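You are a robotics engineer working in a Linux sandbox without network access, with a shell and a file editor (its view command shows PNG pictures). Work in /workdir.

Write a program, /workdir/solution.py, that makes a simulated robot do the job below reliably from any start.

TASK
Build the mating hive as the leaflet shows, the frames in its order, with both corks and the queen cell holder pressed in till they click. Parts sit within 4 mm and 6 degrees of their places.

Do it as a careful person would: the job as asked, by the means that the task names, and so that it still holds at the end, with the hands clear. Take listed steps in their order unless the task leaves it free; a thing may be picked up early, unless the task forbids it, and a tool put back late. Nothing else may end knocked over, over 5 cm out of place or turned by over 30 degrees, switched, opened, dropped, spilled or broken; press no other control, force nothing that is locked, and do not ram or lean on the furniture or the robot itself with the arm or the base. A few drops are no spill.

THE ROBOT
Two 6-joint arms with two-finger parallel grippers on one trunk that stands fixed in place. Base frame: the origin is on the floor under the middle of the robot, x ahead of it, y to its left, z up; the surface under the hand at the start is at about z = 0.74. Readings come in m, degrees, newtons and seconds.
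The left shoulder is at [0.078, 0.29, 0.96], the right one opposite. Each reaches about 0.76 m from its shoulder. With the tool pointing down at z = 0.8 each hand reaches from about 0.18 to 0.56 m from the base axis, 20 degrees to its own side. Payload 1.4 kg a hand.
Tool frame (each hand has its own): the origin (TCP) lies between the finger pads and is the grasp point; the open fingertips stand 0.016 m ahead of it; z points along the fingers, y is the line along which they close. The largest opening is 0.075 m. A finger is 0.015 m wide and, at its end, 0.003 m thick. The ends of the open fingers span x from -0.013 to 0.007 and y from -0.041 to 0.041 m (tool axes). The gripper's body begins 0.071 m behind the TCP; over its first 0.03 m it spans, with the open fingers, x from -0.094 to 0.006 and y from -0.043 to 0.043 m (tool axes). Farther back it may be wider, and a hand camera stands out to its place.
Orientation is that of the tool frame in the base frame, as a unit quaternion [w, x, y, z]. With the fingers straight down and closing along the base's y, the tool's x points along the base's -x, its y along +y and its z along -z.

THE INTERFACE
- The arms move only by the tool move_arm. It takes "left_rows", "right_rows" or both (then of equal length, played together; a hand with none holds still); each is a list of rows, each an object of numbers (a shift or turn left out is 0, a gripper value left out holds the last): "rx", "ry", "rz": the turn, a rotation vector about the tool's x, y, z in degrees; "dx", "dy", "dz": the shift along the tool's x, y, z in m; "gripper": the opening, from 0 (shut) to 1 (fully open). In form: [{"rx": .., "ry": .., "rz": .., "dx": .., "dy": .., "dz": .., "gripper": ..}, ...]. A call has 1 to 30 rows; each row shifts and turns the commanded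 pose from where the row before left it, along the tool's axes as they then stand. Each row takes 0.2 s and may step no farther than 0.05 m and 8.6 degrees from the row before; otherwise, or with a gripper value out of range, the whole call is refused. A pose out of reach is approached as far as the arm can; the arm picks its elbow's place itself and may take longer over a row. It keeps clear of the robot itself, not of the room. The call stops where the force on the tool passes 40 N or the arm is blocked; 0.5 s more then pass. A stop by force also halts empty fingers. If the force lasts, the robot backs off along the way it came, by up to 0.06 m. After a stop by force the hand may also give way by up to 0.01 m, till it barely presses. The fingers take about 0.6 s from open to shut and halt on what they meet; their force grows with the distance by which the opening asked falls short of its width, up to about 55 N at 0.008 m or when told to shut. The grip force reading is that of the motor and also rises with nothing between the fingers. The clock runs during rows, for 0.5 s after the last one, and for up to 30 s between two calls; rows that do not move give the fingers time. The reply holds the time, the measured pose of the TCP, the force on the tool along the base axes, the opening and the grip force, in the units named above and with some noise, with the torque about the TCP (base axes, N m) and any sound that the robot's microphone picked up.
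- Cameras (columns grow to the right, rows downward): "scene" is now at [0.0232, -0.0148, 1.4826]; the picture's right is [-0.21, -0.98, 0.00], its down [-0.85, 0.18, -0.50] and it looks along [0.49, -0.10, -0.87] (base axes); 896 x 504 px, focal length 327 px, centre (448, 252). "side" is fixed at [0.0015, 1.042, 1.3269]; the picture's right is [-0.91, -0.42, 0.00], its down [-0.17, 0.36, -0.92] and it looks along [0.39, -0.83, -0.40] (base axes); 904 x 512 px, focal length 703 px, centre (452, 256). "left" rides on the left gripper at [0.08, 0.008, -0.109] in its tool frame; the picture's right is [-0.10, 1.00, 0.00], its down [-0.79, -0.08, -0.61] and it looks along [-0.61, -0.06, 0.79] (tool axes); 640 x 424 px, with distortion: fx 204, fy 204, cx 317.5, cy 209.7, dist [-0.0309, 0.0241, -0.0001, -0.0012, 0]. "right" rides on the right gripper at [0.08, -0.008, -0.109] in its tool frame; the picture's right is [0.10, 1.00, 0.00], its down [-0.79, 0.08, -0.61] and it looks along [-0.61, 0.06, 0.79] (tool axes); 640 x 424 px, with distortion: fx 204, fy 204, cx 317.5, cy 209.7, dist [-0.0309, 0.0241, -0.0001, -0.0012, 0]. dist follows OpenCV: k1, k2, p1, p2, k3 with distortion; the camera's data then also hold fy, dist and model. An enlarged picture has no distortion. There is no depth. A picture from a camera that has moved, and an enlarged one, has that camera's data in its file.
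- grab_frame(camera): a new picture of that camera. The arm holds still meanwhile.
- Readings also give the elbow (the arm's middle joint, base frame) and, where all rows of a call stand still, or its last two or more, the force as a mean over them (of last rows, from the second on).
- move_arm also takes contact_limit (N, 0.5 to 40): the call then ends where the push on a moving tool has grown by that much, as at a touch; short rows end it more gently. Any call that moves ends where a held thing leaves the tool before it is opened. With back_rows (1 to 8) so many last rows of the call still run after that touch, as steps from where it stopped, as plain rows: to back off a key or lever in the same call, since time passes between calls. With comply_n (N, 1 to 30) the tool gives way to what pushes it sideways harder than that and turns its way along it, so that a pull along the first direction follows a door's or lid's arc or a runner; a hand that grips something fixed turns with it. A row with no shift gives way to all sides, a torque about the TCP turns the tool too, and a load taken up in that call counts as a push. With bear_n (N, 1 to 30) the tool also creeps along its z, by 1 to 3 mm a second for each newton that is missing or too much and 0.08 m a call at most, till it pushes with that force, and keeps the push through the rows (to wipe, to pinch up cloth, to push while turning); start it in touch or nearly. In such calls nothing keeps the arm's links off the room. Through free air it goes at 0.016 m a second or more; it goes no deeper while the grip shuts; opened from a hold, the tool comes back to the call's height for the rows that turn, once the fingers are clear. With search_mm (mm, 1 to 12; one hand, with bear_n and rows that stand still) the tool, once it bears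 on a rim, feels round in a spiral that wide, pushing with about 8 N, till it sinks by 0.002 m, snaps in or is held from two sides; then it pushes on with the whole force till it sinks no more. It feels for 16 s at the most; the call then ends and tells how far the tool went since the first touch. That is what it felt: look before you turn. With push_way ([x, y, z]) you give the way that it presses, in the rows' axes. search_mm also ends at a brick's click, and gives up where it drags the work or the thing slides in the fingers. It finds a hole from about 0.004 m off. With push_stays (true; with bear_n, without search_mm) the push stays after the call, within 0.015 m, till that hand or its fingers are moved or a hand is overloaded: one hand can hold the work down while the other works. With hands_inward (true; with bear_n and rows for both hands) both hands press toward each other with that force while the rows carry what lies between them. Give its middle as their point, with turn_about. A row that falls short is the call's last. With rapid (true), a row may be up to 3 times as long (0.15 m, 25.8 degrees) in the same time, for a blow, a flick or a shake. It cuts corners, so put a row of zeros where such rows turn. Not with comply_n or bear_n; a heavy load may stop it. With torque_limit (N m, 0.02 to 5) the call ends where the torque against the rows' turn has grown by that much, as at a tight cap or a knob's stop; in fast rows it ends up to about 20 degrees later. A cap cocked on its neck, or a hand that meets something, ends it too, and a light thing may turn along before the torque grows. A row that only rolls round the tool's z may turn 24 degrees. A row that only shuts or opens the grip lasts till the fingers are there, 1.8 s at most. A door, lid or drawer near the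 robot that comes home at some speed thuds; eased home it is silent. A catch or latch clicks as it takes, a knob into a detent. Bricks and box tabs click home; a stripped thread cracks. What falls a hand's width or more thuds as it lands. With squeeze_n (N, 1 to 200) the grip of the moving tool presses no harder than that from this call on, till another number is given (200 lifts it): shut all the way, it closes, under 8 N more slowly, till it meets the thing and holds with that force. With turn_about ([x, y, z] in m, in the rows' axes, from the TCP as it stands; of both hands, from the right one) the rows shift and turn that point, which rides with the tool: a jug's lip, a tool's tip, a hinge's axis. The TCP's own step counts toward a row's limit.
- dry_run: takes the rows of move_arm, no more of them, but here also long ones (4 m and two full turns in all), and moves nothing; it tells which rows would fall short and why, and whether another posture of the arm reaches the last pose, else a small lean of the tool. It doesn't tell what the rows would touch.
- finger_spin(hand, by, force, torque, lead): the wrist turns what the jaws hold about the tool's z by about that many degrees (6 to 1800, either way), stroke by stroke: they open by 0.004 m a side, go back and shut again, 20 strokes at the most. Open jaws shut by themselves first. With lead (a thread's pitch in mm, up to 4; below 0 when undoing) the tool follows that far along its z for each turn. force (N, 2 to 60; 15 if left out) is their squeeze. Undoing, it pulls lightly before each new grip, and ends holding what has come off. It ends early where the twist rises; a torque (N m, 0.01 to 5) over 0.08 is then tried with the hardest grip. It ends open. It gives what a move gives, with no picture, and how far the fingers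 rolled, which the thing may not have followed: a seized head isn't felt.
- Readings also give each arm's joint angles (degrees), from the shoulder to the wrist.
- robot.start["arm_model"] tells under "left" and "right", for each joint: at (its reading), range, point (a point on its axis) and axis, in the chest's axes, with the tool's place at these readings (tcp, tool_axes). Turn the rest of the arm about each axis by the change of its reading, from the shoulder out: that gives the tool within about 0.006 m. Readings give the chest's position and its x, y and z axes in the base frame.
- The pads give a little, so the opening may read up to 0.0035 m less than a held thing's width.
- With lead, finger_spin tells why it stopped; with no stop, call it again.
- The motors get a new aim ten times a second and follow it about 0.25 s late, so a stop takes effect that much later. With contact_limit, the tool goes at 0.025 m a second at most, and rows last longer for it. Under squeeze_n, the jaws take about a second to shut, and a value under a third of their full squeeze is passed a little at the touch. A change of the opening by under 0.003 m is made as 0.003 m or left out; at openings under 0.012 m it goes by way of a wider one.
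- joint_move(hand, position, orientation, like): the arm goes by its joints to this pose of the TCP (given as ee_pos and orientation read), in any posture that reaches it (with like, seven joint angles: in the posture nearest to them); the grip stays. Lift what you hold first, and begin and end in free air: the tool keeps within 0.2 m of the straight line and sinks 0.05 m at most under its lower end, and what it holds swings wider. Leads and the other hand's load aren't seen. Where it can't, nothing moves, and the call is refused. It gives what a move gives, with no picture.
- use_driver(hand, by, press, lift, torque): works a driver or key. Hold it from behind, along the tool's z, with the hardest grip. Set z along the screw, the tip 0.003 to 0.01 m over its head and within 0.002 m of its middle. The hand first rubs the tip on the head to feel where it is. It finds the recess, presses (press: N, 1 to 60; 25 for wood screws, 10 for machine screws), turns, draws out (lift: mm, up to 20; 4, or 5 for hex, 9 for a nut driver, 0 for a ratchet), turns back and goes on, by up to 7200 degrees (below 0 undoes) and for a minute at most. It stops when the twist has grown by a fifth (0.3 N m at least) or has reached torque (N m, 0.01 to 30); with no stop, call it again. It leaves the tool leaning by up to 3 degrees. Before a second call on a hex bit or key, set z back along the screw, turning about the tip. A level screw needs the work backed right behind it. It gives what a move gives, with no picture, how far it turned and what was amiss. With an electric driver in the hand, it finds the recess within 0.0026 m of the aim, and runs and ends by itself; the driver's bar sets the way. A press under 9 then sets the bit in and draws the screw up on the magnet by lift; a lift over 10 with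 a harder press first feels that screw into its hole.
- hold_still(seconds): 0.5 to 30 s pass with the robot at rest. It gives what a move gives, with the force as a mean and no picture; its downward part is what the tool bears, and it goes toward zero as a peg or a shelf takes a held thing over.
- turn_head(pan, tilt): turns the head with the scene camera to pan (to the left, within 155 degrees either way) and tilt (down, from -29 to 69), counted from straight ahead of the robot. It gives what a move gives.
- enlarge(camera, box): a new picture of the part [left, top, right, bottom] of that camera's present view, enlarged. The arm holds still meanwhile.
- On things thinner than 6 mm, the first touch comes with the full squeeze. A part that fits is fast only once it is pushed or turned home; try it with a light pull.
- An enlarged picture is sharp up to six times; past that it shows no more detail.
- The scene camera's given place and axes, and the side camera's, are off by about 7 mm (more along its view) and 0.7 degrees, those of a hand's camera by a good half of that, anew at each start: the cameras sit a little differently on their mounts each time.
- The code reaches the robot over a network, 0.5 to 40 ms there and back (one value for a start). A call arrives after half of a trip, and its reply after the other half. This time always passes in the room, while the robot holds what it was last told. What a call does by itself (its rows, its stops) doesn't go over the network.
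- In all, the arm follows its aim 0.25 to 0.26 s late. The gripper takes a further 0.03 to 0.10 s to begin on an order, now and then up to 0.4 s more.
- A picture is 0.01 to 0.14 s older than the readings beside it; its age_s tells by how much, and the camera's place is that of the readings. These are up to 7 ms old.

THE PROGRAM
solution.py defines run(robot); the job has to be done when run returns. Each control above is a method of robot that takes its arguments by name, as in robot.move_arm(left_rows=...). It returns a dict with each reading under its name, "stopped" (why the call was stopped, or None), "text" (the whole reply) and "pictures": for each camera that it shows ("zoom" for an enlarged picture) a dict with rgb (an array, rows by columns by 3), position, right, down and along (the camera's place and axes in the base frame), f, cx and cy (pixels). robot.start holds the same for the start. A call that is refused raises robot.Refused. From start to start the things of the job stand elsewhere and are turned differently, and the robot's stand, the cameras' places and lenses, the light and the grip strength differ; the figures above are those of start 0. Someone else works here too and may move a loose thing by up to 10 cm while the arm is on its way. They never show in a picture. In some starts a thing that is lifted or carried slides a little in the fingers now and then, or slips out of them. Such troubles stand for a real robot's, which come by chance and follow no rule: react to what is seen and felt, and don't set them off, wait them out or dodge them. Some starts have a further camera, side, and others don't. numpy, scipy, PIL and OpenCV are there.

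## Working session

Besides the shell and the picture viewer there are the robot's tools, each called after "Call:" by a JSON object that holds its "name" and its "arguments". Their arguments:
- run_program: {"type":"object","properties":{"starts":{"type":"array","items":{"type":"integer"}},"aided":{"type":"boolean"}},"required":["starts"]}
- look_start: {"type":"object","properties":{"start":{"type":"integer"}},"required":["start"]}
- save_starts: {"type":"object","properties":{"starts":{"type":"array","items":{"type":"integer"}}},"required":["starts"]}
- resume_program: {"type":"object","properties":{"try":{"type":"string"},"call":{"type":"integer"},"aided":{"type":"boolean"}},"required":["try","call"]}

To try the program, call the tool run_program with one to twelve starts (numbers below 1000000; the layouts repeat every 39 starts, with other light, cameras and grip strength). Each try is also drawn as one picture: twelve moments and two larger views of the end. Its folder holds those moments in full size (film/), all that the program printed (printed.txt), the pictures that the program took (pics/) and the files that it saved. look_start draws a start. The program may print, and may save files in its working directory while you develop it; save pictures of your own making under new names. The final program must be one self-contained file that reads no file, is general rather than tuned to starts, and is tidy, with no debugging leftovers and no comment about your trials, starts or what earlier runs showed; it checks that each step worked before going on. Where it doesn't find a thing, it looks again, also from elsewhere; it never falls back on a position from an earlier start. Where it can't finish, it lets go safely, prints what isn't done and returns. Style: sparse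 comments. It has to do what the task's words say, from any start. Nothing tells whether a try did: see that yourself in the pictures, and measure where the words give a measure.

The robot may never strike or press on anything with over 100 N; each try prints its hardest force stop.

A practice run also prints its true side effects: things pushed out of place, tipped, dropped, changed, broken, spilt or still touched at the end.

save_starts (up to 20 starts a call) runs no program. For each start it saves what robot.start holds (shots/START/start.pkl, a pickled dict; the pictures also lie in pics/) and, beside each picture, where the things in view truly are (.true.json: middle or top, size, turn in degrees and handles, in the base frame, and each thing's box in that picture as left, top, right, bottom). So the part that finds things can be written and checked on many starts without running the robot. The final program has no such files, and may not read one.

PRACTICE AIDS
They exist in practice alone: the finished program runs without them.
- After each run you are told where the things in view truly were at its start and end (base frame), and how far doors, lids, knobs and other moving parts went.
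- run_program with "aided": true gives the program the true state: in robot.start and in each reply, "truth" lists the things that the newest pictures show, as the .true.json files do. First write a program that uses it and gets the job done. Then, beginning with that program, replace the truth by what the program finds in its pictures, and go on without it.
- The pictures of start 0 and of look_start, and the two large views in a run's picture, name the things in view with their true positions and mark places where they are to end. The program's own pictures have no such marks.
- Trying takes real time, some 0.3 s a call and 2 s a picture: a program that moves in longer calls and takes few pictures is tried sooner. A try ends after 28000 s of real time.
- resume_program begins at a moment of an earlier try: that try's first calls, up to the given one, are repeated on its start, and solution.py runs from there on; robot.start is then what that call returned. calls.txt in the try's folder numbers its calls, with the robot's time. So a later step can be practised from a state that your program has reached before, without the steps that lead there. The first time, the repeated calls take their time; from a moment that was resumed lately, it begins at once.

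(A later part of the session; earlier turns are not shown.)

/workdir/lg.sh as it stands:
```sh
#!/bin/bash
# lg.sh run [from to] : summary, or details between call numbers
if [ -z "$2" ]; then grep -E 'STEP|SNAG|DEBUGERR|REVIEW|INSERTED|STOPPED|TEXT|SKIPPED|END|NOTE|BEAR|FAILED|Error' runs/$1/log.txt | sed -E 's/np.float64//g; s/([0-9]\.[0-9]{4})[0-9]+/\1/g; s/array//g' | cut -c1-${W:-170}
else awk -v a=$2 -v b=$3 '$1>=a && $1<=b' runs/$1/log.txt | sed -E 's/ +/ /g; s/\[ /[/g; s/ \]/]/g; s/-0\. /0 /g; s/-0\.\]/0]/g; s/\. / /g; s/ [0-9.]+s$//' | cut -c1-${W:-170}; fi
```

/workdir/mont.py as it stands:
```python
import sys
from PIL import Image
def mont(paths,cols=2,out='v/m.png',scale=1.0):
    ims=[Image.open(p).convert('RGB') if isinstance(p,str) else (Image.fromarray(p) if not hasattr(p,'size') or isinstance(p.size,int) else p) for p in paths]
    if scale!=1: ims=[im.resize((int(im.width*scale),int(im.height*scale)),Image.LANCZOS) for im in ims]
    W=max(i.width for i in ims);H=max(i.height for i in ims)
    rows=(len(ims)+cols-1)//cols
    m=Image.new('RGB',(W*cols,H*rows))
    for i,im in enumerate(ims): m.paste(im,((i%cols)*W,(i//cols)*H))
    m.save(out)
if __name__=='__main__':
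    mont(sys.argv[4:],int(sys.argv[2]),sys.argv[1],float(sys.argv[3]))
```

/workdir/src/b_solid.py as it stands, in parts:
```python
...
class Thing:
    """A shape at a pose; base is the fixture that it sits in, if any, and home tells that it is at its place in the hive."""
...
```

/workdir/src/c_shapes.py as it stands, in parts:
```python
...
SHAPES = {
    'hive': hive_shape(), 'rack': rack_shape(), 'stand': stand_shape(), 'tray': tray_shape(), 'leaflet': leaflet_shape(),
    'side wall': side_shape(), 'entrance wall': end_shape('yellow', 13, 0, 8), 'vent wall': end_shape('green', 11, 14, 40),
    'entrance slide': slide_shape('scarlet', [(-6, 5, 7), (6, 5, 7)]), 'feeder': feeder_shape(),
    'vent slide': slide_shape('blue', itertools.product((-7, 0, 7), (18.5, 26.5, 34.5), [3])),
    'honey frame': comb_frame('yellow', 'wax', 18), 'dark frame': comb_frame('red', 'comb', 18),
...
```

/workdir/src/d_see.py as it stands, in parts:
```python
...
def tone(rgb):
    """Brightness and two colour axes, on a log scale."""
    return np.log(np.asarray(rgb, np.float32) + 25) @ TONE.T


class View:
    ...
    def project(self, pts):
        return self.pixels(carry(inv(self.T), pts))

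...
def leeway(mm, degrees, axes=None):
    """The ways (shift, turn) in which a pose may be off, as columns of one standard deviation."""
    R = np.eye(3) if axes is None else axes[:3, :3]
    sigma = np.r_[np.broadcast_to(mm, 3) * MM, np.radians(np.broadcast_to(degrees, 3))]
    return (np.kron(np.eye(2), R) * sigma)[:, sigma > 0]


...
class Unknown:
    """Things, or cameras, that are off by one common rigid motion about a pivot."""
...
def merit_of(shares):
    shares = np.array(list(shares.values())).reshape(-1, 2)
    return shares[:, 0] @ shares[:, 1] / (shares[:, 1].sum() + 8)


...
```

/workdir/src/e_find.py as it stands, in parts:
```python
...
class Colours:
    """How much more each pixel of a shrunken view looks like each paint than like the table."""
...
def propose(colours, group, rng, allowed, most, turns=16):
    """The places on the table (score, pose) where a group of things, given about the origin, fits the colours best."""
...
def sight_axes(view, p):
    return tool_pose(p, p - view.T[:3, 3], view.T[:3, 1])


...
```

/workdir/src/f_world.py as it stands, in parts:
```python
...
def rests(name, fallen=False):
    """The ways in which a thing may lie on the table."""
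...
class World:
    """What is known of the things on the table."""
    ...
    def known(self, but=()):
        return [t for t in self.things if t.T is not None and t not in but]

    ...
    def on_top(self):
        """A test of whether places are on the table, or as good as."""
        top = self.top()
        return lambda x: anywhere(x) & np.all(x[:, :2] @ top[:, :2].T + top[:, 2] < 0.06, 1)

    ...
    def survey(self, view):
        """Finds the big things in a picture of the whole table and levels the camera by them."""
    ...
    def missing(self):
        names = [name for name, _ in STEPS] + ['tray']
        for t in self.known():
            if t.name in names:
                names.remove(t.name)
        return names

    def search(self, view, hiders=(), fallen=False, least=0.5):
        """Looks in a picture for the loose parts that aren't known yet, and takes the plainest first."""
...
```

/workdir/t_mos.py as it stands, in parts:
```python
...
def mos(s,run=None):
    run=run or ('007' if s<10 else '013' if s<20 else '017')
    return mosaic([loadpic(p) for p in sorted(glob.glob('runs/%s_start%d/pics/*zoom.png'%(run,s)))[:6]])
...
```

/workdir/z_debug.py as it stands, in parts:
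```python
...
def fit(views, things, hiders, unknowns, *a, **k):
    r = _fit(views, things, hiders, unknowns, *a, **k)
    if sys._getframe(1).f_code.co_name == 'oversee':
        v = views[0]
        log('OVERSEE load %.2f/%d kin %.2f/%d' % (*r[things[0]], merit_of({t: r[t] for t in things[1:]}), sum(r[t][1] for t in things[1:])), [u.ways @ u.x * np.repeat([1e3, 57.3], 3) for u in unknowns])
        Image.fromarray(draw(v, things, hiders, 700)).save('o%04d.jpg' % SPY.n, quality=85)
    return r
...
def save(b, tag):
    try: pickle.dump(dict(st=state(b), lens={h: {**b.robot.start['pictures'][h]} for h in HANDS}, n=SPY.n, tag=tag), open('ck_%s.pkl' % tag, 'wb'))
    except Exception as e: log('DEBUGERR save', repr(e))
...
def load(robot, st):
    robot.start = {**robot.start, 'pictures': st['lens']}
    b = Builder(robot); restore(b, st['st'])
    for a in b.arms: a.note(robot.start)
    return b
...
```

```bash
cd /workdir; python3 - <<'E'
from PIL import Image
import numpy as np
a=Image.open('runs/021_start38/s0013.jpg').resize((1600,600))
ims=[Image.open('runs/021_start38/s%04d.jpg'%n).resize((533,353)) for n in (35,40,43,45,47,144)]
o=Image.new('RGB',(1600,1306)); o.paste(a,(0,0))
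for k,i in enumerate(ims): o.paste(i,(533*(k%3),600+353*(k//3)))
o.save('/tmp/m.jpg',quality=88)
E
W=200 ./lg.sh 021_start38 1 46 | grep -E 'search|go '; sed -n '/^class Colours/,/^def find(/p' src/e_find.py
```

```text
 4 go l [-110 0 65 85 90 0.] qerr [-0.3 -0.1 0.5 -0.5 -0.1 0.] sag [0.3 0.1 -0.5 0.5 0.1 0]
 6 go r [-110 0 65 85 90 0.] qerr [0.4 0 0 -0.1 0.3 0.6] sag [-0.4 0 0 0.1 -0.3 -0.6]
 13 NOTE search [('entrance slide', array([201.4, -190 , 744.]), array([0 , 0.9, 0.3]), np.True_), ('tray', array([276.6, -199.2, 756.3]), array([0., 0., 1.]), np.True_), ('feeder', array([257.8, 344.
 16 go l [19 9 91 81 90 19.] qerr [0.3 -0.3 0.1 0.3 0.1 0] sag [0 0.4 -0.6 0.2 0 0.]
 19 go l [34 7 97 62 87 -9.] qerr [0 0.3 -0.3 0.3 0.4 0.4] sag [0 0 -0.3 -0.1 -0.4 -0.3]
 21 go l [42 11 95 59 109 51.] qerr [0.1 -0.3 0.2 -0.4 -0.6 -0.3] sag [-0.1 0.3 -0.5 0.3 0.1 0.]
 24 go l [-110 0 65 85 90 0.] qerr [-0.5 0.2 0.1 -0.4 0 0.] sag [0.3 0.1 -0.6 0.7 0.2 0.]
 27 go r [19 9 91 81 90 19.] qerr [-0.6 0.2 0 0.1 -0.5 -0.8] sag [0.2 -0.1 0 -0.1 0.2 0.2]
 30 go r [4 -7 110 64 80 -41.] qerr [0.4 0.1 -0.1 -0.1 0.5 0.7] sag [-0.2 -0.3 0.1 0 -0.3 -0.5]
 32 go r [14 -11 117 49 100 21.] qerr [-0.3 -0.2 0.2 0.3 -0.6 -0.7] sag [0.1 -0.1 -0.1 -0.3 0.3 0.2]
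 34 go r [17 29 83 78 75 78.] qerr [0.2 -0.1 0 -0.6 1 -0.2] sag [-0.1 0 -0.1 0.3 -0.7 0.4]
 35 NOTE search [] missing ['cork']
 37 go r [-110 0 65 85 90 0.] qerr [0 -0.3 0.2 0.2 -0.9 0.7] sag [-0.1 0.3 -0.3 0.1 0.2 -0.3]
 39 go l [12 24 79 77 82 -105.] qerr [0.3 0.2 -0.8 0.8 0.3 0.3] sag [0.1 -0.1 0.1 -0.1 -0.2 -0.3]
 40 NOTE search [] missing ['cork']
 42 go l [-56 11 106 79 77 75.] qerr [-0.1 0.2 0.1 -0.5 0.1 -1.] sag [0.2 -0.3 0.1 0.4 -0.2 0.7]
 43 NOTE search [('cork', array([377.6, 401.1, 752.5]), array([1 , 0 , -0.1]), np.False_)] missing []
 44 go l [-51 16 110 66 70 103.] qerr [0 0 -0.1 0.5 0.2 0] sag [0.2 -0.3 0.1 -0.1 -0.5 0.7]
 45 NOTE search [('cork', array([233.2, 442.8, 752.8]), array([1., -0., 0]), np.False_)] missing []
 46 go l [-29 10 96 73 92 -12.] qerr [0 -0.1 0.1 -0.4 -0.6 0.9] sag [0.2 -0.2 0 0.3 0.2 -0.2]
class Colours:
    """How much more each pixel of a shrunken view looks like each paint than like the table."""

    def __init__(self, view, known):
        self.view = view
        self.step = max(1, int(view.f / 400), int(view.f * 0.0015 / (view.T[2, 3] - TABLE_Z)))
        w, h = view.size // self.step
        self.tone = tone(cv2.resize(view.rgb[:h * self.step, :w * self.step], (w, h), interpolation=cv2.INTER_AREA))
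        self.uv = (np.stack(np.meshgrid(np.arange(w), np.arange(h)), -1) + 0.5) * self.step - 0.5
        self.ground = view.on_level(self.uv, TABLE_Z)
        self.open = (view.rays(self.uv) @ view.T[2, :3] < -0.1) & (view.rgb[::self.step, ::self.step].max(2)[:h, :w] > 0)
        self.open[[0, -1]] = self.open[:, [0, -1]] = False
        self.cover(known)
        near = self.open & in_region(self.ground) & (np.linalg.norm(self.tone[..., 1:] - (0.19, 0.21), axis=2) < 0.12)
        self.tone -= np.median(self.tone[near], 0) if near.sum() > 50 else np.array([3.57, 0.19, 0.21], np.float32)
        self.maps = {}

    def cover(self, things):
        mask = np.ones(self.open.shape, np.uint8)
        for thing in things:
            local = carry(inv(self.view.T) @ thing.T, thing.shape.corners)
            px = (self.view.pixels(local) + 0.5) / self.step - 0.5
            for a, b in zip(thing.shape.first, thing.shape.first[1:]):
                if local[a:b, 2].max() > 0.01:
                    cv2.fillConvexPoly(mask, cv2.convexHull(np.round(px[a:b].clip(-2e4, 2e4)).astype(np.int32)), 0)
        self.open &= mask > 0

    def like(self, paint):
        if paint not in self.maps:
            if PAINTS[paint] == 'any':
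                like = np.max([self.like(PAINTS.index(p)) for p in ('red', 'yellow', 'green', 'blue')], 0)
            else:
                top, flank = TONES[paint].astype(np.float32)
                scale = 1 / np.array([0.22] + [0.05 + 0.14 * np.linalg.norm(top[1:] + flank[1:]) / 2] * 2, np.float32)
                d, way = (self.tone - top) * scale, (flank - top) * scale
                s = np.clip(d @ way / (way @ way + 1e-6), -0.4, 1.2)
                like = 1 / (1 + np.sum((d - s[..., None] * way) ** 2, 2) / 2) ** 2
            if PAINTS[paint] == 'paper':
                like = cv2.morphologyEx(like, cv2.MORPH_CLOSE, np.ones((int(0.055 * self.view.f / self.step),) * 2))
            self.maps[paint] = like
        return self.maps[paint]

    def odds(self, paint):
        like = self.like(paint)
        return np.where(self.open, 1.5 * like / (like + self.like(0) + 0.15) - 0.5, 0)

    def index(self, pts):
        h, w = self.open.shape
        px = ((self.view.project(pts) + 0.5) / self.step).astype(np.int32)
        return px[..., 1].clip(0, h - 1) * w + px[..., 0].clip(0, w - 1)


def turned_about_z(pts, angle):
    c, s = np.cos(angle)[..., None], np.sin(angle)[..., None]
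    return np.stack([c * pts[..., 0] - s * pts[..., 1], s * pts[..., 0] + c * pts[..., 1], pts[..., 2] + 0 * c], -1)


def templates(view, group, rng, turns, count=110):
    """For each turn of a group to the line of sight: points on what is seen of it, their paints, and points just outside."""
    corners = np.vstack([carry(t.T, t.shape.corners) for t in group])
    middle = view.on_level(view.c, TABLE_Z) if view.T[2, 2] < -0.5 else np.r_[view.T[:2, 3] + 0.2 * view.T[:2, 2], TABLE_Z]
    sight = np.arctan2(*(middle - view.T[:3, 3])[1::-1])
    points, paints, areas = [], [], []
    for k in range(turns):
        T = pose(middle, rot(Z * (sight + 2 * np.pi * k / turns)))
        px = view.project(carry(T, corners))
        pace = np.sqrt(np.prod(np.ptp(px, axis=0)) / 700)
        grid = np.stack(np.meshgrid(*[np.arange(a - 2 * pace, b + 2 * pace, pace) for a, b in zip(px.min(0), px.max(0))]), -1)
        uv = grid.reshape(-1, 2) + rng.uniform(-0.3, 0.3, (grid.size // 2, 2)) * pace
        depth, who, paint, _ = view.cast(uv, [Thing('', t.shape, T @ t.T) for t in group])
        seen = (who >= 0).reshape(grid.shape[:2])
        rim = np.flatnonzero(ndimage.binary_dilation(seen, iterations=2) & ~seen)
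        on = np.flatnonzero(seen)
        weight = np.bincount(paint[on])[paint[on]] ** -0.5
        on, rim = rng.choice(on, count, p=weight / weight.sum()), rng.choice(rim, count // 2)
        points.append(carry(inv(T), np.vstack([carry(view.T, view.rays(uv[on]) * depth[on, None]), view.on_level(uv[rim], TABLE_Z)])))
        paints.append(paint[on])
        areas.append(seen.sum() * pace ** 2)
    return np.array(points), np.array(paints), np.array(areas) / max(areas)


def propose(colours, group, rng, allowed, most, turns=16):
    """The places on the table (score, pose) where a group of things, given about the origin, fits the colours best."""
    view = colours.view
    points, paints, areas = templates(view, group, rng, turns)
    used, paints = np.unique(paints, return_inverse=True)
    paints = paints.reshape(turns, -1)
    odds = np.array([colours.odds(p).ravel() for p in used], np.float32)
    main = np.bincount(paints.ravel()).argmax()
    count, size = paints.shape[1], np.ptp(points[..., :2])

    def judge(x):
        k = np.round((x[:, 2] - np.arctan2(x[:, 1] - view.T[1, 3], x[:, 0] - view.T[0, 3])) * turns / (2 * np.pi)).astype(int) % turns
        i = colours.index(turned_about_z(points[k], x[:, 2]) + np.c_[x[:, :2], np.full(len(x), TABLE_Z)][:, None])
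        score = odds[paints[k], i[:, :count]].mean(1) - 0.6 * odds[main, i[:, count:]].clip(0).mean(1)
        return np.where(in_region(x) & allowed(x), score * areas[k] ** 0.3, -1)

    def seeds(paint, n):
        weight = odds[paint].clip(0).astype(float) ** 2 * in_region(colours.ground).ravel()
        weight = weight / (cv2.blur(weight.reshape(colours.open.shape), (31, 31)).ravel().clip(0) + 0.1) + 1e-12
        uv = colours.uv.reshape(-1, 2)[rng.choice(len(weight), n, p=weight / weight.sum())]
        k, j = np.array(np.nonzero(paints == paint))[:, rng.integers(np.sum(paints == paint), size=n)]
        p = view.on_level(uv, TABLE_Z + points[k, j, 2:])
        yaw = np.arctan2(p[:, 1] - view.T[1, 3], p[:, 0] - view.T[0, 3]) + (k + rng.uniform(-0.5, 0.5, n)) * 2 * np.pi / turns
        return np.c_[p[:, :2] - turned_about_z(points[k, j][:, None], yaw)[:, 0, :2], yaw]

    x = np.vstack([seeds(paint, int(12000 * n / paints.size)) for paint, n in enumerate(np.bincount(paints.ravel())) if n > 0.15 * paints.size])
    x = x[np.argsort(~allowed(x), kind='stable')[:max(500, np.sum(allowed(x)))]]
    for keep, spread in ((60, 0.1), (40, 0.06), (24, 0.035), (16, 0.02), (12, 0.012), (most, 0)):
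        score, best = judge(x), []
        free = score.copy()
        for _ in range(keep):
            best.append(free.argmax())
            d = x - x[best[-1]]
            free -= (np.hypot(d[:, 0], d[:, 1]) < 0.3 * size) * np.where(np.cos(d[:, 2]) > 0.8, 9, 0.1)
        x = x[best]
        if spread:
            x = np.vstack([x, np.repeat(x, 40, 0) + rng.standard_normal((40 * keep, 3)) * spread * (size, size, 3)])
    return [(s, pose((a, b, TABLE_Z), rot(Z * c))) for s, (a, b, c) in zip(score[best], x)]


def find_leaflet(colours):
    """The leaflet's pose on the table: the one with paper just within the sheet's border and none just beyond it."""
    rng = np.random.default_rng(0)
    across, up = rng.uniform((-235, -25), (235, 326), (3000, 2)).T
    beyond = np.maximum(np.abs(across) - 210, np.abs(up - 150.5) - 150.5)
    sheet = np.c_[across, 0.482 * up, 4 + 0.877 * up][beyond > -25] * MM
    weight = (-np.sign(beyond) / (1 + up / 100))[beyond > -25]
    odds = colours.odds(PAINTS.index('paper')).ravel()
    x = rng.uniform((0.5, -0.6, -2.1), (0.95, 0.3, -1), (4000, 3))
    for spread in (0.03, 0.02, 0.01, 0.005, 0.003, 0):
        score = odds[colours.index(turned_about_z(sheet, x[:, 2]) + np.c_[x[:, :2], np.full(len(x), TABLE_Z)][:, None])] @ weight
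        x = np.repeat(x[np.argsort(-score)[:20]], 50, 0) + rng.standard_normal((1000, 3)) * spread * (1, 1, 4)
    return pose((*x[0, :2], TABLE_Z), rot(Z * x[0, 2]))


def lying(shape, up):
    """A shape's pose on the ground at the origin with one of its own directions upward."""
    up = unit(up)
    R = tool_pose((0, 0, 0), up, Y if abs(up[1]) < 0.9 else Z).T
    middle = carry(R, shape.centre)
    return pose((-middle[0], -middle[1], -carry(R, shape.corners)[:, 2].min()), R)


def sight_axes(view, p):
    return tool_pose(p, p - view.T[:3, 3], view.T[:3, 1])


def anywhere(x):
    return x[:, 0] < 0.78


def around(p, radius):
    return lambda x: np.linalg.norm(x[:, :2] - p[:2], axis=1) < radius


def find(colours, groups, hiders, allowed=anywhere, lean=1.2, good=0.85):
```

View /tmp/m.jpg

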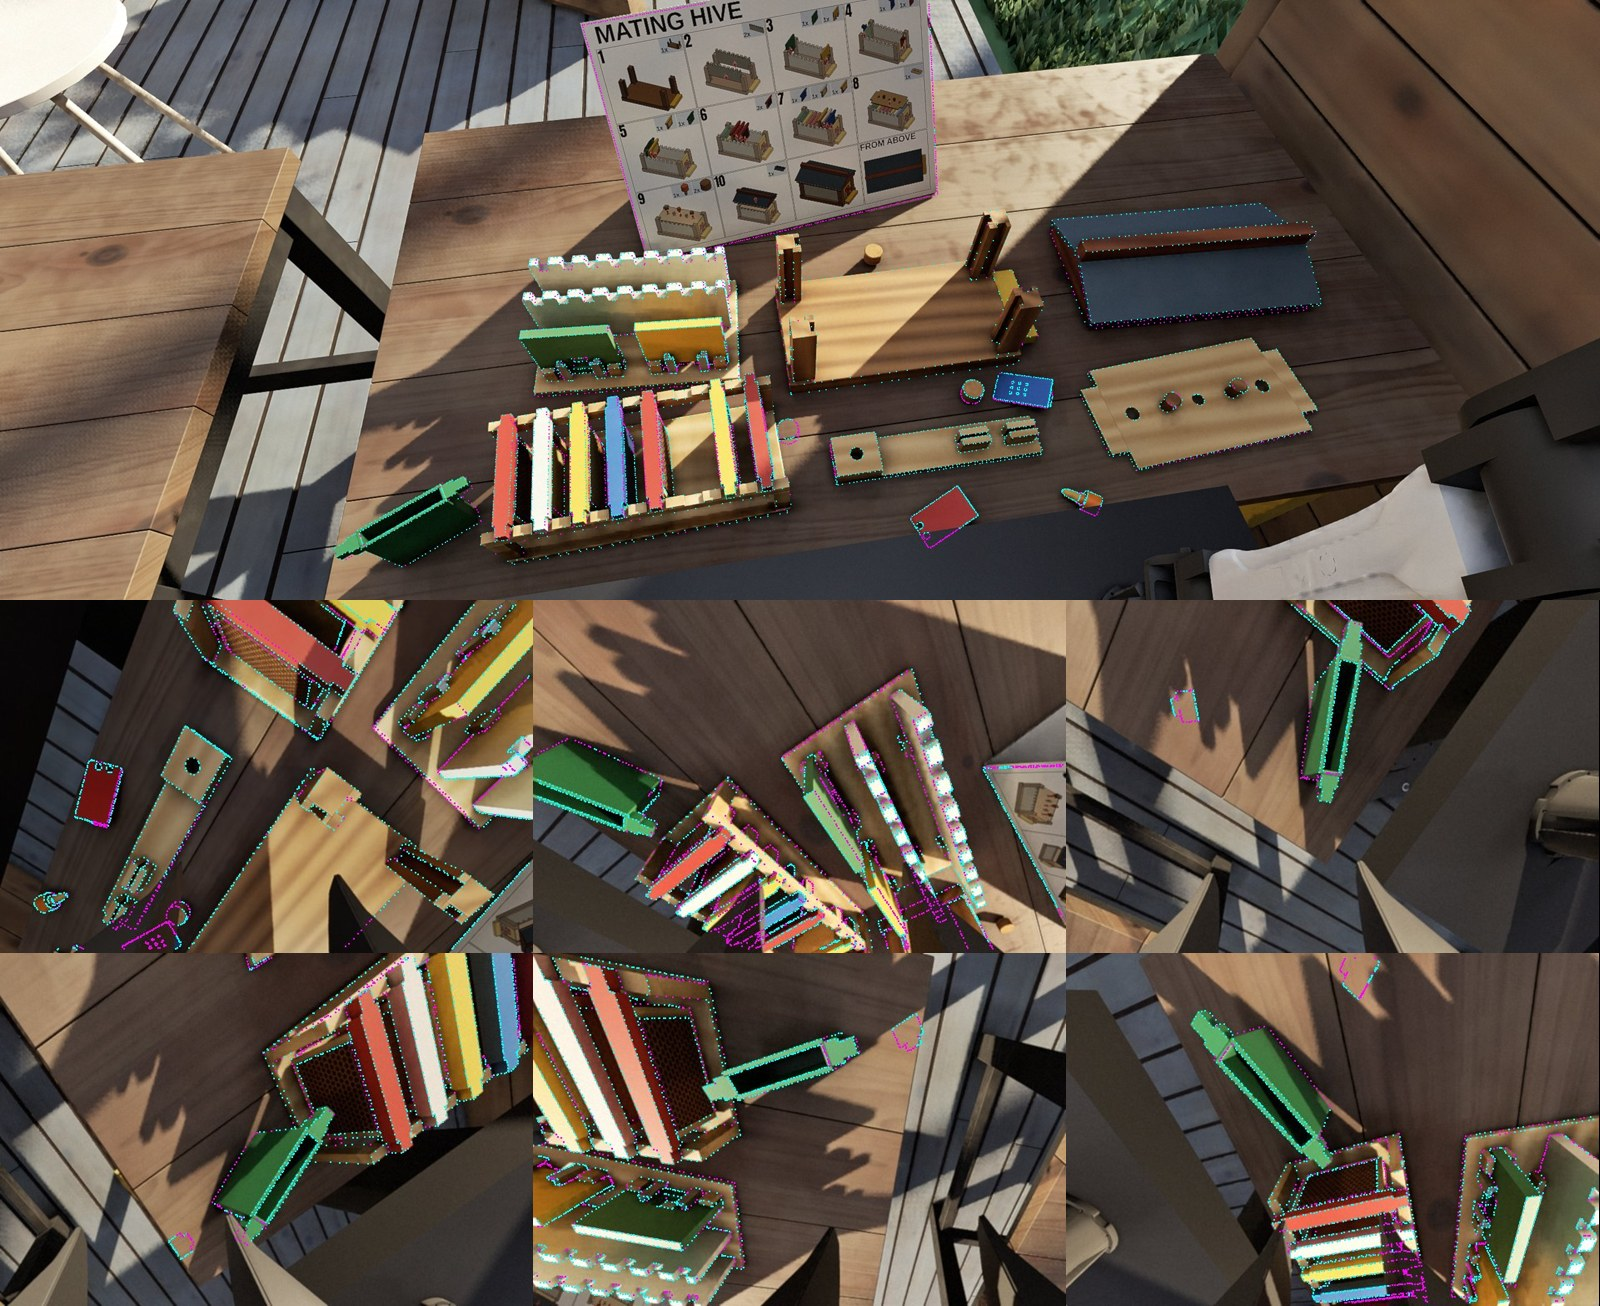

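```bash
cd /workdir; cat t_c3.py; cat t_world.py; cat dev2.py; cat par.sh; sed -n '1,/^class Colours/p' src/e_find.py; grep -n 'TONES\|PAINTS' src/*.py | head; sed -n '/^def merit_of/,/^$/p' src/d_see.py; nproc
```

```text
exec(open("t_cork.py").read().rsplit("if __name__",1)[0])
for s in map(int,sys.argv[1].split(',')):
    old,_=CW(s); v=mos(s); t0=time.time(); w=World(); w.survey(v); t1=time.time(); w.search(v)
    new=[(t.name,(t.centre*1e3).round(),t.T[2,:3].round(1),bool(t.sure)) for t in w.things if t.name not in ('rack','leaflet','roof','crown board') and not any(o.name==t.name and np.linalg.norm(o.centre-t.centre)<0.004 and (gap(o.T,t.T)[1]<12 or t.name in TURNS) and o.sure==t.sure for o in old.things)]
    print(s,'%.0f+%.0fs'%(t1-t0,time.time()-t1),w.missing(),old.missing(),new,flush=True)
exec(open('t_col.py').read().split('\nif __name__')[0])
os.makedirs('ws',exist_ok=True)
for s in map(int,sys.argv[1].split(',')):
    v=mos(s);t0=time.time();w=World();w.survey(v);w.search(v)
    tr=truth(s);err=[min((t.centre-o.centre for o in w.known() if o.name==t.name),key=np.linalg.norm,default=np.ones(3)) for t in tr]
    h=w['hive'].T;lf=(inv(h)@w['leaflet'].T)
    print(s,'hive',(h[:2,3]*1e3).round(),round(yaw_of(h)),'err',(np.mean(err,0)*1e3).round(1),(np.std(err,0)*1e3).round(1),'missing',w.missing(),'unsure',[t.name for t in w.known() if not t.sure],'%.0fs'%(time.time()-t0),flush=True)
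    pickle.dump([(t.name,t.T,t.base and t.base.name,t.sure) for t in w.things],open('ws/%d.pkl'%s,'wb'));pickle.dump(w.platform.T,open('ws/%d.plat'%s,'wb'));print('   platform',w.platform.T[:3,3]*1e3,yaw_of(w.platform.T));w.top();np.save('ws/%d.npy'%s,w.table)
    cv2.polylines(v.rgb,[v.project(np.c_[w.table,np.full(len(w.table),.74)]).astype(np.int32)],True,(255,255,0),4)
    Image.fromarray(draw(v,w.known()+[w.platform],most=500)).save('ws/%d.jpg'%s,quality=90)
import glob
for f in sorted(glob.glob('src/[a-x]_*.py')): exec(compile(open(f).read(),f,'exec'))
exec(open('dev.py').read())
#!/bin/bash
# par.sh script listA listB [args]
s=$1;a=$2;b=$3;shift 3
OMP_NUM_THREADS=1 python3 $s $a "$@" > /tmp/a.txt 2>&1 & OMP_NUM_THREADS=1 python3 $s $b "$@" > /tmp/b.txt 2>&1; wait; cat /tmp/a.txt /tmp/b.txt | sed -E 's/ +/ /g; s/\[ /[/g; s/\. / /g; s/\.\]/]/g'


# ---------------------------------------------------------------- finding things

REGION = np.array([[0.1, -0.95], [0.95, 0.5]])


def in_region(p):
    return np.all((p[..., :2] > REGION[0]) & (p[..., :2] < REGION[1]), -1)


class Colours:
src/b_solid.py:18:PAINTS = list(PAINT)
src/b_solid.py:19:TONES = np.array(list(PAINT.values())).reshape(-1, 2, 3)
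src/b_solid.py:27:        self.paint = PAINTS.index(paint)
src/d_see.py:77:        return depth, who, paint, TONES[paint, 0] * up + TONES[paint, 1] * (1 - up)
src/e_find.py:41:            if PAINTS[paint] == 'any':
src/e_find.py:42:                like = np.max([self.like(PAINTS.index(p)) for p in ('red', 'yellow', 'green', 'blue')], 0)
src/e_find.py:44:                top, flank = TONES[paint].astype(np.float32)
src/e_find.py:49:            if PAINTS[paint] == 'paper':
src/e_find.py:140:    odds = colours.odds(PAINTS.index('paper')).ravel()
src/f_world.py:231:            like[k] = [np.percentile(colours.like(PAINTS.index(BAR_PAINT[name])).ravel()[bar], 70) for name in FRAME_ORDER]
def merit_of(shares):
    shares = np.array(list(shares.values())).reshape(-1, 2)
    return shares[:, 0] @ shares[:, 1] / (shares[:, 1].sum() + 8)

2
```

```bash
cd /workdir; cat t_cork.py | head -40; head -30 t_col.py; cat dev.py | head -40; sed -n 1,20p src/b_solid.py; sed -n '/^def tone/,/^$/p' src/*.py; sed -n '/^class Edges/,/^class Unknown/p' src/d_see.py
```

```text
exec(open('t_col.py').read().split('\nif __name__')[0])
def CW(s):
    d=pickle.load(open('ck/%d.pkl'%s,'rb'));v=mos(s);v.T=d['T'];w=World()
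    w.things=[Thing(n,SHAPES[n],T) for n,T,b,sure in d['things']]
    for t,(n,T,b,sure) in zip(w.things,d['things']): t.base=w[b] if b else None; t.sure=sure
    w.table=d['table'];w.platform.T=d['plat'];return w,v
def cropat(v,p,r=32):
    u,w=v.project(np.array(p)[None])[0].astype(int); im=np.pad(v.rgb,((r,r),(r,r),(0,0)))
    return cv2.resize(im[w:w+2*r,u:u+2*r],(128,128),interpolation=cv2.INTER_CUBIC)
if __name__=='__main__':
    ims=[]
    for s in range(32):
        w,v=CW(s); c=[t for t in w.things if t.name=='cork']
        for k in range(2):
            im=cropat(v,c[k].centre) if k<len(c) else np.zeros((128,128,3),np.uint8)
            cv2.putText(im,'%d%s'%(s,'' if k>=len(c) or c[k].sure else '?'),(2,14),0,0.5,(0,255,255),1); ims.append(im)
    mont(ims,12,'/tmp/m.jpg')
exec(open('t_mos.py').read().split('if __name__')[0])
NAME={'frame feeder':'feeder','dark comb frame':'dark frame','wax sheet frame':'wax frame','dummy board':'dummy','hive roof':'roof'}
def truth(s):
    d=json.load(open('shots/%d/pics/000_scene.true.json'%s))['things'];out=[]
    for t in d:
        n=NAME.get(t['name'],t['name'])
        if 'slide' in n: continue
        sh=SHAPES[n];yaw=t['yaw']
        if 'frame' in n or n in('dummy',): yaw+=90
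        if n=='feeder' and t['centre'][2]>0.785: yaw+=90
        elif n=='feeder': yaw+=90
        out.append(Thing(n,sh,pose(t['centre'])@turn(Z,yaw)@pose(-sh.centre)))
    return out
HIVE={0:(541,-143,-90),}
if __name__=='__main__':
  st={}
  for s in range(10):
    v=mos(s);T=truth(s)
    u=Unknown([v],v.T[:3,3],leeway(7,0.7));sh=fit([v],T,[],[u],most=200)
    print(s,u.ways@u.x*[1e3,1e3,1e3,57,57,57],np.round([x[0] for x in sh.values()],1))
    uv=np.stack(np.meshgrid(np.arange(0,2640,4.),np.arange(0,990,4.)),-1).reshape(-1,2)
    d,who,paint,shade=v.cast(uv,T);t=v.tone[uv[:,1].astype(int),uv[:,0].astype(int)]
    p=v.on_level(uv,0.74);m=(who<0)&(p[:,0]>0.3)&(p[:,0]<0.7)&(np.abs(p[:,1]+0.15)<0.55)
    tb=np.median(t[m],0);st.setdefault(('table',0),[]).append(tb)
    for k,n in enumerate(PAINT):
        for j,mm in enumerate((shade>0.9,shade<0.8)):
            m=(paint==k)&mm&(who>=0)
            if m.sum()>20: st.setdefault((n,j),[]).append(np.median(t[m],0)-tb)
  for k,a in st.items():
    a=np.array(a);print(k,a.mean(0),a.std(0),'model',tone(np.array(PAINT[k[0]])*(1,0.66)[k[1]])-tone(PAINT['table'])*(k[0]!='table'))
import json,glob,pickle,os,sys,time
from PIL import Image
from mont import mont
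np.set_printoptions(precision=2,suppress=True,linewidth=200)
def loadpic(p):
    p=p[:-4] if p.endswith('.png') else p
    d=json.load(open(p+'.json'));d['rgb']=np.array(Image.open(p+'.png').convert('RGB'));return d
def draw(v,things,hiders=(),k=1,col=(0,255,255),most=3000):
    im=cv2.resize(v.rgb,None,fx=k,fy=k,interpolation=cv2.INTER_CUBIC) if k!=1 else v.rgb.copy()
    if things:
        e=Edges(v,things,hiders,4,most)
        if len(e.uv):
            f,s=e.match(np.zeros(len(e.uv)),2)
            for (u,w),ok in zip(np.round((e.uv+0.5)*k-0.5).astype(int),(np.abs(f)<1.6)&(s>0.15)):
                im[w:w+2,u:u+2]=col if ok else (255,0,255)
    return im
def topview(w):
    im=cv2.cvtColor((255-w.room().height.clip(0,1500)/1500*200-30*(w.room().height>0)).astype(np.uint8),cv2.COLOR_GRAY2RGB)[::-1,::-1].copy()
    cv2.polylines(im,[tp(w.table)],True,(255,0,0));return im
def tp(p): return np.round(np.stack([(0.6-p[...,1])*1000,(0.95-p[...,0])*1000],-1)).astype(np.int32)


# ---------------------------------------------------------------- shapes (millimetres)

# Brightness, red and yellow of each paint against the table top: facing up, and facing sideways.
PAINT = {
    'table': (0, 0, 0, 0, 0, 0), 'oak': (.19, .07, .18, -.46, .21, .29), 'pine': (.36, -.07, .06, -.25, .06, .17),
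    'white': (.58, -.18, -.18, .1, -.11, -.04), 'paper': (.45, -.15, -.14, .15, -.13, -.08),
    'yellow': (.38, -.1, .3, -.12, .08, .63), 'green': (.18, -.56, -.13, -.47, -.48, -.01),
    'red': (.19, .42, .13, -.26, .53, .22), 'scarlet': (.15, .52, .15, -.3, .85, .38),
    'blue': (.25, -.51, -.55, -.45, -.45, -.56), 'slate': (.03, -.3, -.3, -.5, -.23, -.24),
    'ridge': (.01, .23, .16, -.66, .28, .17), 'steel': (.22, -.16, -.13, 0, .01, .13), 'cork': (.32, .02, .16, -.4, .14, .23),
    'knob': (.06, .11, .2, -.5, .21, .29), 'orange': (.28, .12, .36, -.25, .42, .52), 'cell': (.36, -.05, .22, 0, .06, .3),
    'wax': (0, .05, .34, -.45, .02, .21), 'comb': (-.35, .25, .14, -.78, .04, .03), 'hole': (-.43, .03, .08, -.43, .03, .08),
    'moss': (-.75, -.56, -.12, -.85, -.52, -.12), 'black': (-.6, -.19, -.2, -.7, -.17, -.18),
    'grey': (-.15, -.2, -.22, -.6, -.17, -.18), 'any': (.3, 0, 0, -.2, 0, 0),
}
PAINTS = list(PAINT)
TONES = np.array(list(PAINT.values())).reshape(-1, 2, 3)

def tone(rgb):
    """Brightness and two colour axes, on a log scale."""
    return np.log(np.asarray(rgb, np.float32) + 25) @ TONE.T

class Edges:
    """The visible edge points of some things in a view, and how well the picture fits them at each offset."""

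    def __init__(self, view, things, hiders, reach, most):
        self.view = view
        rows = []
        for k, thing in enumerate(things):
            s, M = thing.shape, inv(view.T) @ thing.T
            sight = inv(M)[:3, 3] - s.pts
            f1, f2 = [np.sum(sight * n, 1) / np.linalg.norm(sight, axis=1) for n in (s.n1, s.n2)]
            local = carry(M, s.pts)
            uv = view.pixels(local)
            along = view.pixels(local + 0.1 * MM * s.dirs @ M[:3, :3].T) - uv
            pace = np.linalg.norm(along, axis=1) * 10 + 1e-9
            i = np.flatnonzero(np.where(s.smooth, f1 * f2 < 0, np.maximum(f1, f2) > 0.005) & (local[:, 2] > 0.02) & view.inside(uv, 4)
                               & (s.rank < pace / 2.5))
            rank = s.rank[i] / pace[i]
            i = i[np.argsort(rank)[:most]]
            rows.append((np.full(len(i), k), i, local[i], uv[i], along[i] * 10 / pace[i, None]))
        who, index, local, uv, along = [np.concatenate(c) for c in zip(*rows)]
        normal = along[:, ::-1] * [-1, 1]
        n = len(uv)
        self.uv = uv
        if not n:
            return
        probes = np.vstack([uv] + [uv + s * d * normal for d in (1.6,) + BANDS * view.close for s in (-1, 1)])
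        depth, hit, _, colour = view.cast(probes, list(things) + list(hiders))
        depth, hit, colour = depth.reshape(-1, n), hit.reshape(-1, n), colour.reshape(-1, n, 3)
        step = colour[2] - colour[1]
        size = np.linalg.norm(step, axis=1)
        jump = np.abs(np.minimum(depth[1], 9) - np.minimum(depth[2], 9)) > 0.008
        clear = (depth[0] > local[:, 2] - 0.6 * MM) & np.all((depth[1:3] > local[:, 2] - 0.01) | (hit[1:3] == who), 0)
        same = (hit[3:].reshape(-1, 2, n) == hit[1:3]) & (hit[1:3] >= 0) & (np.abs(colour[3:].reshape(-1, 2, n, 3) - colour[1:3]).max(-1) < 0.01)
        ahead = view.rays(uv) @ view.T[2, :3] < -0.1
        blind = view.close & np.any(hit[1:3] < 0, 0) & ~(ahead & np.all(np.abs(view.on_level(uv, TABLE_Z)[:, :2] - (0.45, -0.2)) < (0.3, 0.6), 1))
        if view.close:
            clear &= ~np.any(hit[3:5] != hit[1:3], 0) | (hit[1] != hit[2]) | (size > 0.3)
        keep = clear & ((size > 0.06) | jump) & (carry(view.T, local)[:, 2] > TABLE_Z - 0.02)
        self.who, self.index, self.local = who[keep], index[keep], local[keep]
        self.uv, self.normal, self.along = uv[keep], normal[keep], along[keep]
        self.step, self.flat = (step * ~blind[:, None])[keep], np.cumprod(same, 0).sum(0)[:, keep]
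        self.trust = np.clip(size / 0.25 + 0.6 * jump * view.close, 0.3, 1)[keep]
        self.reach = int(reach)
        if len(self.uv):
            self.measure()
            if view.close:
                self.trust *= self.balance() * np.array([0.4 if t.base in things else 1 for t in things])[self.who]

    def balance(self):
        """Weights that give a thing's edges the same say in each direction, however few run that way."""
        way = (np.arctan2(*self.normal.T) / np.pi * 12 + 12.5).astype(int) % 12
        count = np.zeros((self.who.max() + 1, 12))
        np.add.at(count, (self.who, way), self.trust / np.bincount(self.who, self.trust)[self.who])
        weight = 1 / ndimage.convolve1d(count, [0.6, 1, 0.6], mode='wrap').clip(0.1)
        return weight[self.who, way] / np.sum(weight * count, 1)[self.who]

    def measure(self):
        t = np.arange(-self.reach - 3, self.reach + 4, dtype=np.float32)
        line = (self.uv[:, None] + t[:, None] * self.normal[:, None]).astype(np.float32)
        strip = 0
        for s in (-1.5, 0, 1.5):
            m = line + (s * self.along[:, None]).astype(np.float32)
            strip = strip + cv2.remap(self.view.soft, m[..., 0], m[..., 1], cv2.INTER_LINEAR, borderMode=cv2.BORDER_REPLICATE) / 3
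        shade = tone(strip)
        self.slope = np.linalg.norm(strip[:, 4:-2] - strip[:, 2:-4], axis=2)
        step = shade[:, 5:-1] - shade[:, 1:-5]
        size = np.linalg.norm(step, axis=2)
        want = self.step[:, None] + X * np.clip(step[..., :1] - self.step[:, None, :1], -0.25, 0.25) * self.view.close
        agree = np.sum(step * want, 2) / (size * np.linalg.norm(want, axis=2) + 1e-6)
        want = np.linalg.norm(self.step, axis=1)[:, None]
        agree = np.where(want > 0.06, 0.08 + 0.92 * np.clip(agree + 0.1, 0, 1) ** 2, 0.7)
        peak = self.slope >= ndimage.maximum_filter1d(self.slope, 3, axis=1)
        peak[:, [0, -1]] = False
        half = 0.03 + 0.25 * want
        clutter = np.zeros(self.slope.shape, np.float32)
        for k, band in enumerate(BANDS):
            for s, flat in zip((-1, 1), self.flat):
                kernel = (s * np.arange(-band, band + 1) > 3) & (np.abs(np.arange(-band, band + 1)) < band - 1)
                clutter = np.maximum(clutter, cv2.dilate(self.slope, kernel[None].astype(np.uint8)) * (flat == k + 1)[:, None])
        self.score = peak * agree * size ** 2 / (size ** 2 + half ** 2) * self.slope / (self.slope + 5) / (1 + (clutter / (0.6 * self.slope + 6)) ** 2)

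    def pull(self):
        """How far each point moves across its edge (pixels) per metre that it shifts in the room."""
        z = self.local[:, 2:]
        g = np.hstack([self.normal, -np.sum(self.normal * self.local[:, :2], 1, keepdims=True) / z]) * self.view.f / z
        return g @ self.view.T[:3, :3].T

    def match(self, offset, width):
        """The best edge near the given offsets: its offset and score."""
        t = np.arange(-self.reach, self.reach + 1)
        rows = np.arange(len(offset))
        k = np.clip((self.score / (1 + ((t - offset[:, None]) / width) ** 2)).argmax(1), 1, len(t) - 2)
        a, b, c = [self.slope[rows, k + d] for d in (-1, 0, 1)]
        return t[k] + np.clip((a - c) / np.minimum(2 * (a - 2 * b + c), -1e-6), -0.6, 0.6), self.score[rows, k]


def leeway(mm, degrees, axes=None):
    """The ways (shift, turn) in which a pose may be off, as columns of one standard deviation."""
    R = np.eye(3) if axes is None else axes[:3, :3]
    sigma = np.r_[np.broadcast_to(mm, 3) * MM, np.radians(np.broadcast_to(degrees, 3))]
    return (np.kron(np.eye(2), R) * sigma)[:, sigma > 0]


def motion(twist, pivot):
    R = rot(twist[3:])
    return pose(pivot + twist[:3] - R @ pivot, R)


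class Unknown:
```

```bash
cd /workdir; cat t_mos.py | head -20; ls mos* ck 2>/dev/null | head -50 | tr '\n' ' '; ls runs/021_start38/pics | head -20 | tr '\n' ' '; sed -n '/^def fit/,/^class Scene/p' src/d_see.py; sed -n '/^def mosaic/,/^$/p' src/d_see.py; grep -n "cork" src/c_shapes.py
```

```text
exec(open('dev2.py').read())
def mos(s,run=None):
    run=run or ('007' if s<10 else '013' if s<20 else '017')
    return mosaic([loadpic(p) for p in sorted(glob.glob('runs/%s_start%d/pics/*zoom.png'%(run,s)))[:6]])
if __name__=='__main__':
    V=[mos(s) for s in range(10)]
    print([(v.size,round(v.f)) for v in V])
    mont([v.rgb for v in V[:8]],2,scale=0.37)
ck: 0.pkl 1.pkl 10.pkl 11.pkl 12.pkl 13.pkl 14.pkl 15.pkl 16.pkl 17.pkl 18.pkl 19.pkl 2.pkl 20.pkl 21.pkl 22.pkl 23.pkl 24.pkl 25.pkl 26.pkl 27.pkl 28.pkl 29.pkl 3.pkl 30.pkl 31.pkl 4.pkl 5.pkl 6.pkl 7.pkl 8.pkl 9.pkl leaf0.pkl leaf00.png leaf01.png leaf02.png leaf03.png leaf04.png leaf05.png leaf06.png leaf07.png leaf08.png leaf09.png leaf1.pkl leaf10.pkl leaf10.png leaf11.pkl leaf11.png leaf12.pkl 000_left.json 000_left.png 000_right.json 000_right.png 000_scene.json 000_scene.png 000_side.json 000_side.png 011_zoom.json 011_zoom.png 012_zoom.json 012_zoom.png 013_zoom.json 013_zoom.png 014_zoom.json 014_zoom.png 015_zoom.json 015_zoom.png 016_zoom.json 016_zoom.png def fit(views, things, hiders, unknowns, most=500, wide=True, tries=1):
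    """Moves the unknowns till the things' edges lie on the pictures' edges. Returns each thing's share of matched edge."""
    results, start = [], [u.x for u in unknowns]
    for seed in range(tries):
        for u, x in zip(unknowns, start):
            u.set(x)
        shares = descend(views, things, hiders, unknowns, most, wide and seed != 1, np.random.default_rng(seed))
        results.append((merit_of(shares) - 0.004 * sum(u.x @ u.x for u in unknowns), shares, [(u.x, u.doubt) for u in unknowns]))
        if results[-1][0] > 0.75:
            break
    _, shares, states = max(results, key=lambda r: r[0])
    for u, (x, u.doubt) in zip(unknowns, states):
        u.set(x)
    return shares


def descend(views, things, hiders, unknowns, most, wide, rng):
    cuts = np.cumsum([len(u.x) for u in unknowns])[:-1]
    share = {t: (0.0, 0) for t in things}
    for stage in range(0 if wide else 1, 3 if things else 0):
        sets = [Edges(v, things, hiders, 6, most // 2 if stage == 0 else most) for v in views]
        sets = [e for e in sets if len(e.uv) > 4]
        if not sets:
            break
        Js = [np.hstack([u.effect(e, things) for u in unknowns]) for e in sets]
        J, x = np.vstack(Js), np.concatenate([u.x for u in unknowns])
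        dx = np.zeros(len(x))
        if stage == 0:
            for e, Je in zip(sets, Js):
                e.reach = int(np.clip(2.5 * np.percentile(np.linalg.norm(Je, axis=1), 85), 6, 90))
                e.measure()
            dx = hunt(sets, J, x, rng)
        trust = np.concatenate([e.trust for e in sets])
        for width in (2.5, 1.8, 1.2, 1.0, 1.0):
            found, score = np.hstack([e.match(Je @ dx, 1.5 * width) for e, Je in zip(sets, Js)])
            miss = found - J @ dx
            w = 0.6 * trust * score / (1 + (miss / width) ** 2) ** 2
            H = (J.T * w) @ J + np.eye(len(x))
            dx = dx + np.linalg.solve(H, J.T @ (w * miss) - x - dx)
        spread = np.linalg.inv(H)
        for u, i in zip(unknowns, np.split(np.arange(len(x)), cuts)):
            u.set((x + dx)[i])
            u.doubt = u.ways @ spread[np.ix_(i, i)] @ u.ways.T
        who = np.concatenate([e.who for e in sets])
        good = np.minimum(score / 0.4, 1) * (np.abs(found - J @ dx) < 1.6)
        share = {t: (np.sum((good * trust)[who == k]) / (np.sum(trust[who == k]) + 1e-6), int(np.sum(who == k)))
                 for k, t in enumerate(things)}
    return share


class Scene:
def mosaic(pics):
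    """One picture made of enlarged tiles of the same camera."""
    f = pics[0]['f']
    boxes = np.array([np.array([-p['cx'], -p['cy'], p['rgb'].shape[1] - p['cx'], p['rgb'].shape[0] - p['cy']]) * f / p['f'] for p in pics])
    low, high = np.ceil(boxes[:, :2].min(0)), np.floor(boxes[:, 2:].max(0))
    size = tuple(int(v) for v in high - low)
    rgb = np.zeros(size[::-1] + (3,), np.uint8)
    for p, box in zip(pics, boxes):
        k = f / p['f']
        M = np.column_stack([k * np.eye(2), box[:2] - low + (k - 1) / 2])
        cv2.warpAffine(p['rgb'], M, size, rgb, cv2.INTER_CUBIC, cv2.BORDER_TRANSPARENT)
    return View({**pics[0], 'rgb': rgb, 'cx': -low[0], 'cy': -low[1]})
99:def cork_shape():
100:    return Shape([peg(0, 0, ((14, 0), (14, 5.8)), 'cork'), peg(0, 0, ((24, 5.8), (24, 20.8)), 'cork')])
120:    'crown board': crown_shape(), 'cork': cork_shape(), 'holder': holder_shape(), 'roof': roof_shape(),
```

```bash
cd /workdir; cp -r src src_old10; mkdir -p cw; cat > t_k1.py <<'E'
exec(open('t_mos.py').read().split('if __name__')[0])
def M(s): return mos(s, '021' if s>31 else None)
if __name__=='__main__':
  for s in map(int,sys.argv[1].split(',')):
    v=M(s); w=World(); w.survey(v); w.search(v)
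    pickle.dump(dict(T=v.T,things=[(t.name,t.T,t.base and t.base.name,t.sure) for t in w.things],table=w.table,plat=w.platform.T),open('ck/%d.pkl'%s,'wb'))
    print(s,w.missing(),[(t.centre*1e3).round() for t in w.things if t.name=='cork'],[t.name for t in w.things if not t.sure],flush=True)
E
time ./par.sh t_k1.py 32,33,34,35,36,37 38,59,63,64,69,70
```

```text
32 [] [array([327., -281., 750]), array([203., -534., 750])] []
33 [] [array([314., -260., 750]), array([328., -325., 750])] []
34 [] [array([343., -138., 751]), array([353., -438., 751])] []
35 [] [array([651., -398., 750]), array([664., -216., 751])] []
36 [] [array([446., -351., 751]), array([563., -354., 750])] []
37 [] [array([364., -76., 751]), array([331., -124., 750])] ['vent slide']
38 [] [array([336., -257., 751]), array([317., -36., 751])] ['cork']
59 ['holder'] [array([251., -77., 751]), array([250., -317., 751])] []
63 ['holder'] [array([193., -215., 750]), array([252., -427., 751])] []
64 [] [array([252., -368., 751]), array([253., -249., 750])] []
69 [] [array([334., -33., 750]), array([662., -195., 750])] []
70 [] [array([379., 41., 751]), array([374., -149., 751])] []
real	2m16.637s
user	3m53.480s
sys	0m15.720s
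```

```bash
cd /workdir; cat > t_k2.py <<'E'
exec(open('t_k1.py').read().rsplit("if __name__",1)[0])
def CW(s):
    d=pickle.load(open('ck/%d.pkl'%s,'rb'));v=M(s);v.T=d['T'];w=World()
    w.things=[Thing(n,SHAPES[n],T) for n,T,b,sure in d['things']]
    for t,(n,T,b,sure) in zip(w.things,d['things']): t.base=w[b] if b else None; t.sure=sure
    w.table=d['table'];w.platform.T=d['plat'];return w,v
def cropat(v,p,r=28):
    u,w=v.project(np.array(p)[None])[0].astype(int); im=np.pad(v.rgb,((r,r),(r,r),(0,0)))
    return cv2.resize(im[w:w+2*r,u:u+2*r],(96,96),interpolation=cv2.INTER_CUBIC)
if __name__=='__main__':
  for s in map(int,sys.argv[1].split(',')):
    w,v=CW(s); corks=[t for t in w.things if t.name=='cork']; rest=w.known(corks)+[w.platform]
    col=Colours(v,rest); out=[]; base=col.tone.copy()
    for lift in (0,0.5):
      col.tone=base-np.float32([lift,0,0]); col.maps={}
      for k,g in enumerate(rests('cork')):
        for score,T in propose(col,g,np.random.default_rng(0),w.on_top(),7):
            t=Thing('cork',g[0].shape,T@g[0].T); c=t.centre
            ways=np.hstack([leeway((3,3,5.3),0,sight_axes(v,c)),leeway(0,(4,4,4))])
            sh=fit([v],[t],rest,[Unknown([t],c,ways)],150)
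            out.append(dict(s=s,lift=lift,k=k,score=score,edge=merit_of(sh),n=sh[t][1],T=t.T,c=t.centre,crop=cropat(v,t.centre)))
    pickle.dump(out,open('cw/%d.pkl'%s,'wb'))
E
time ./par.sh t_k2.py $(seq -s, 0 21) $(seq -s, 22 38),59,63,64,69,70
cat > t_k3.py <<'E'
exec(open('dev.py').read())
import cv2
E
python3 - <<'E'
import pickle,glob,numpy as np,cv2
from mont import mont
ims=[]
for s in list(range(39))+[59,63,64,69,70]:
    c=pickle.load(open('cw/%d.pkl'%s,'rb')); c.sort(key=lambda d:-d['edge']-0.5*d['score']); keep=[]
    for d in c:
        if all(np.linalg.norm(d['c']-e['c'])>0.02 for e in keep): keep.append(d)
    for d in keep[:4]:
        im=d['crop'].copy(); cv2.putText(im,'%d %s%s'%(s,'b'*(d['lift']>0),'L'*d['k']),(2,11),0,0.4,(0,255,255),1); cv2.putText(im,'%.2f %.2f'%(d['edge'],d['score']),(2,92),0,0.42,(0,255,255),1); ims.append(im)
mont(ims,16,'/tmp/m.jpg')
E
```

```text
real	0m36.574s
user	1m7.696s
sys	0m2.501s
```

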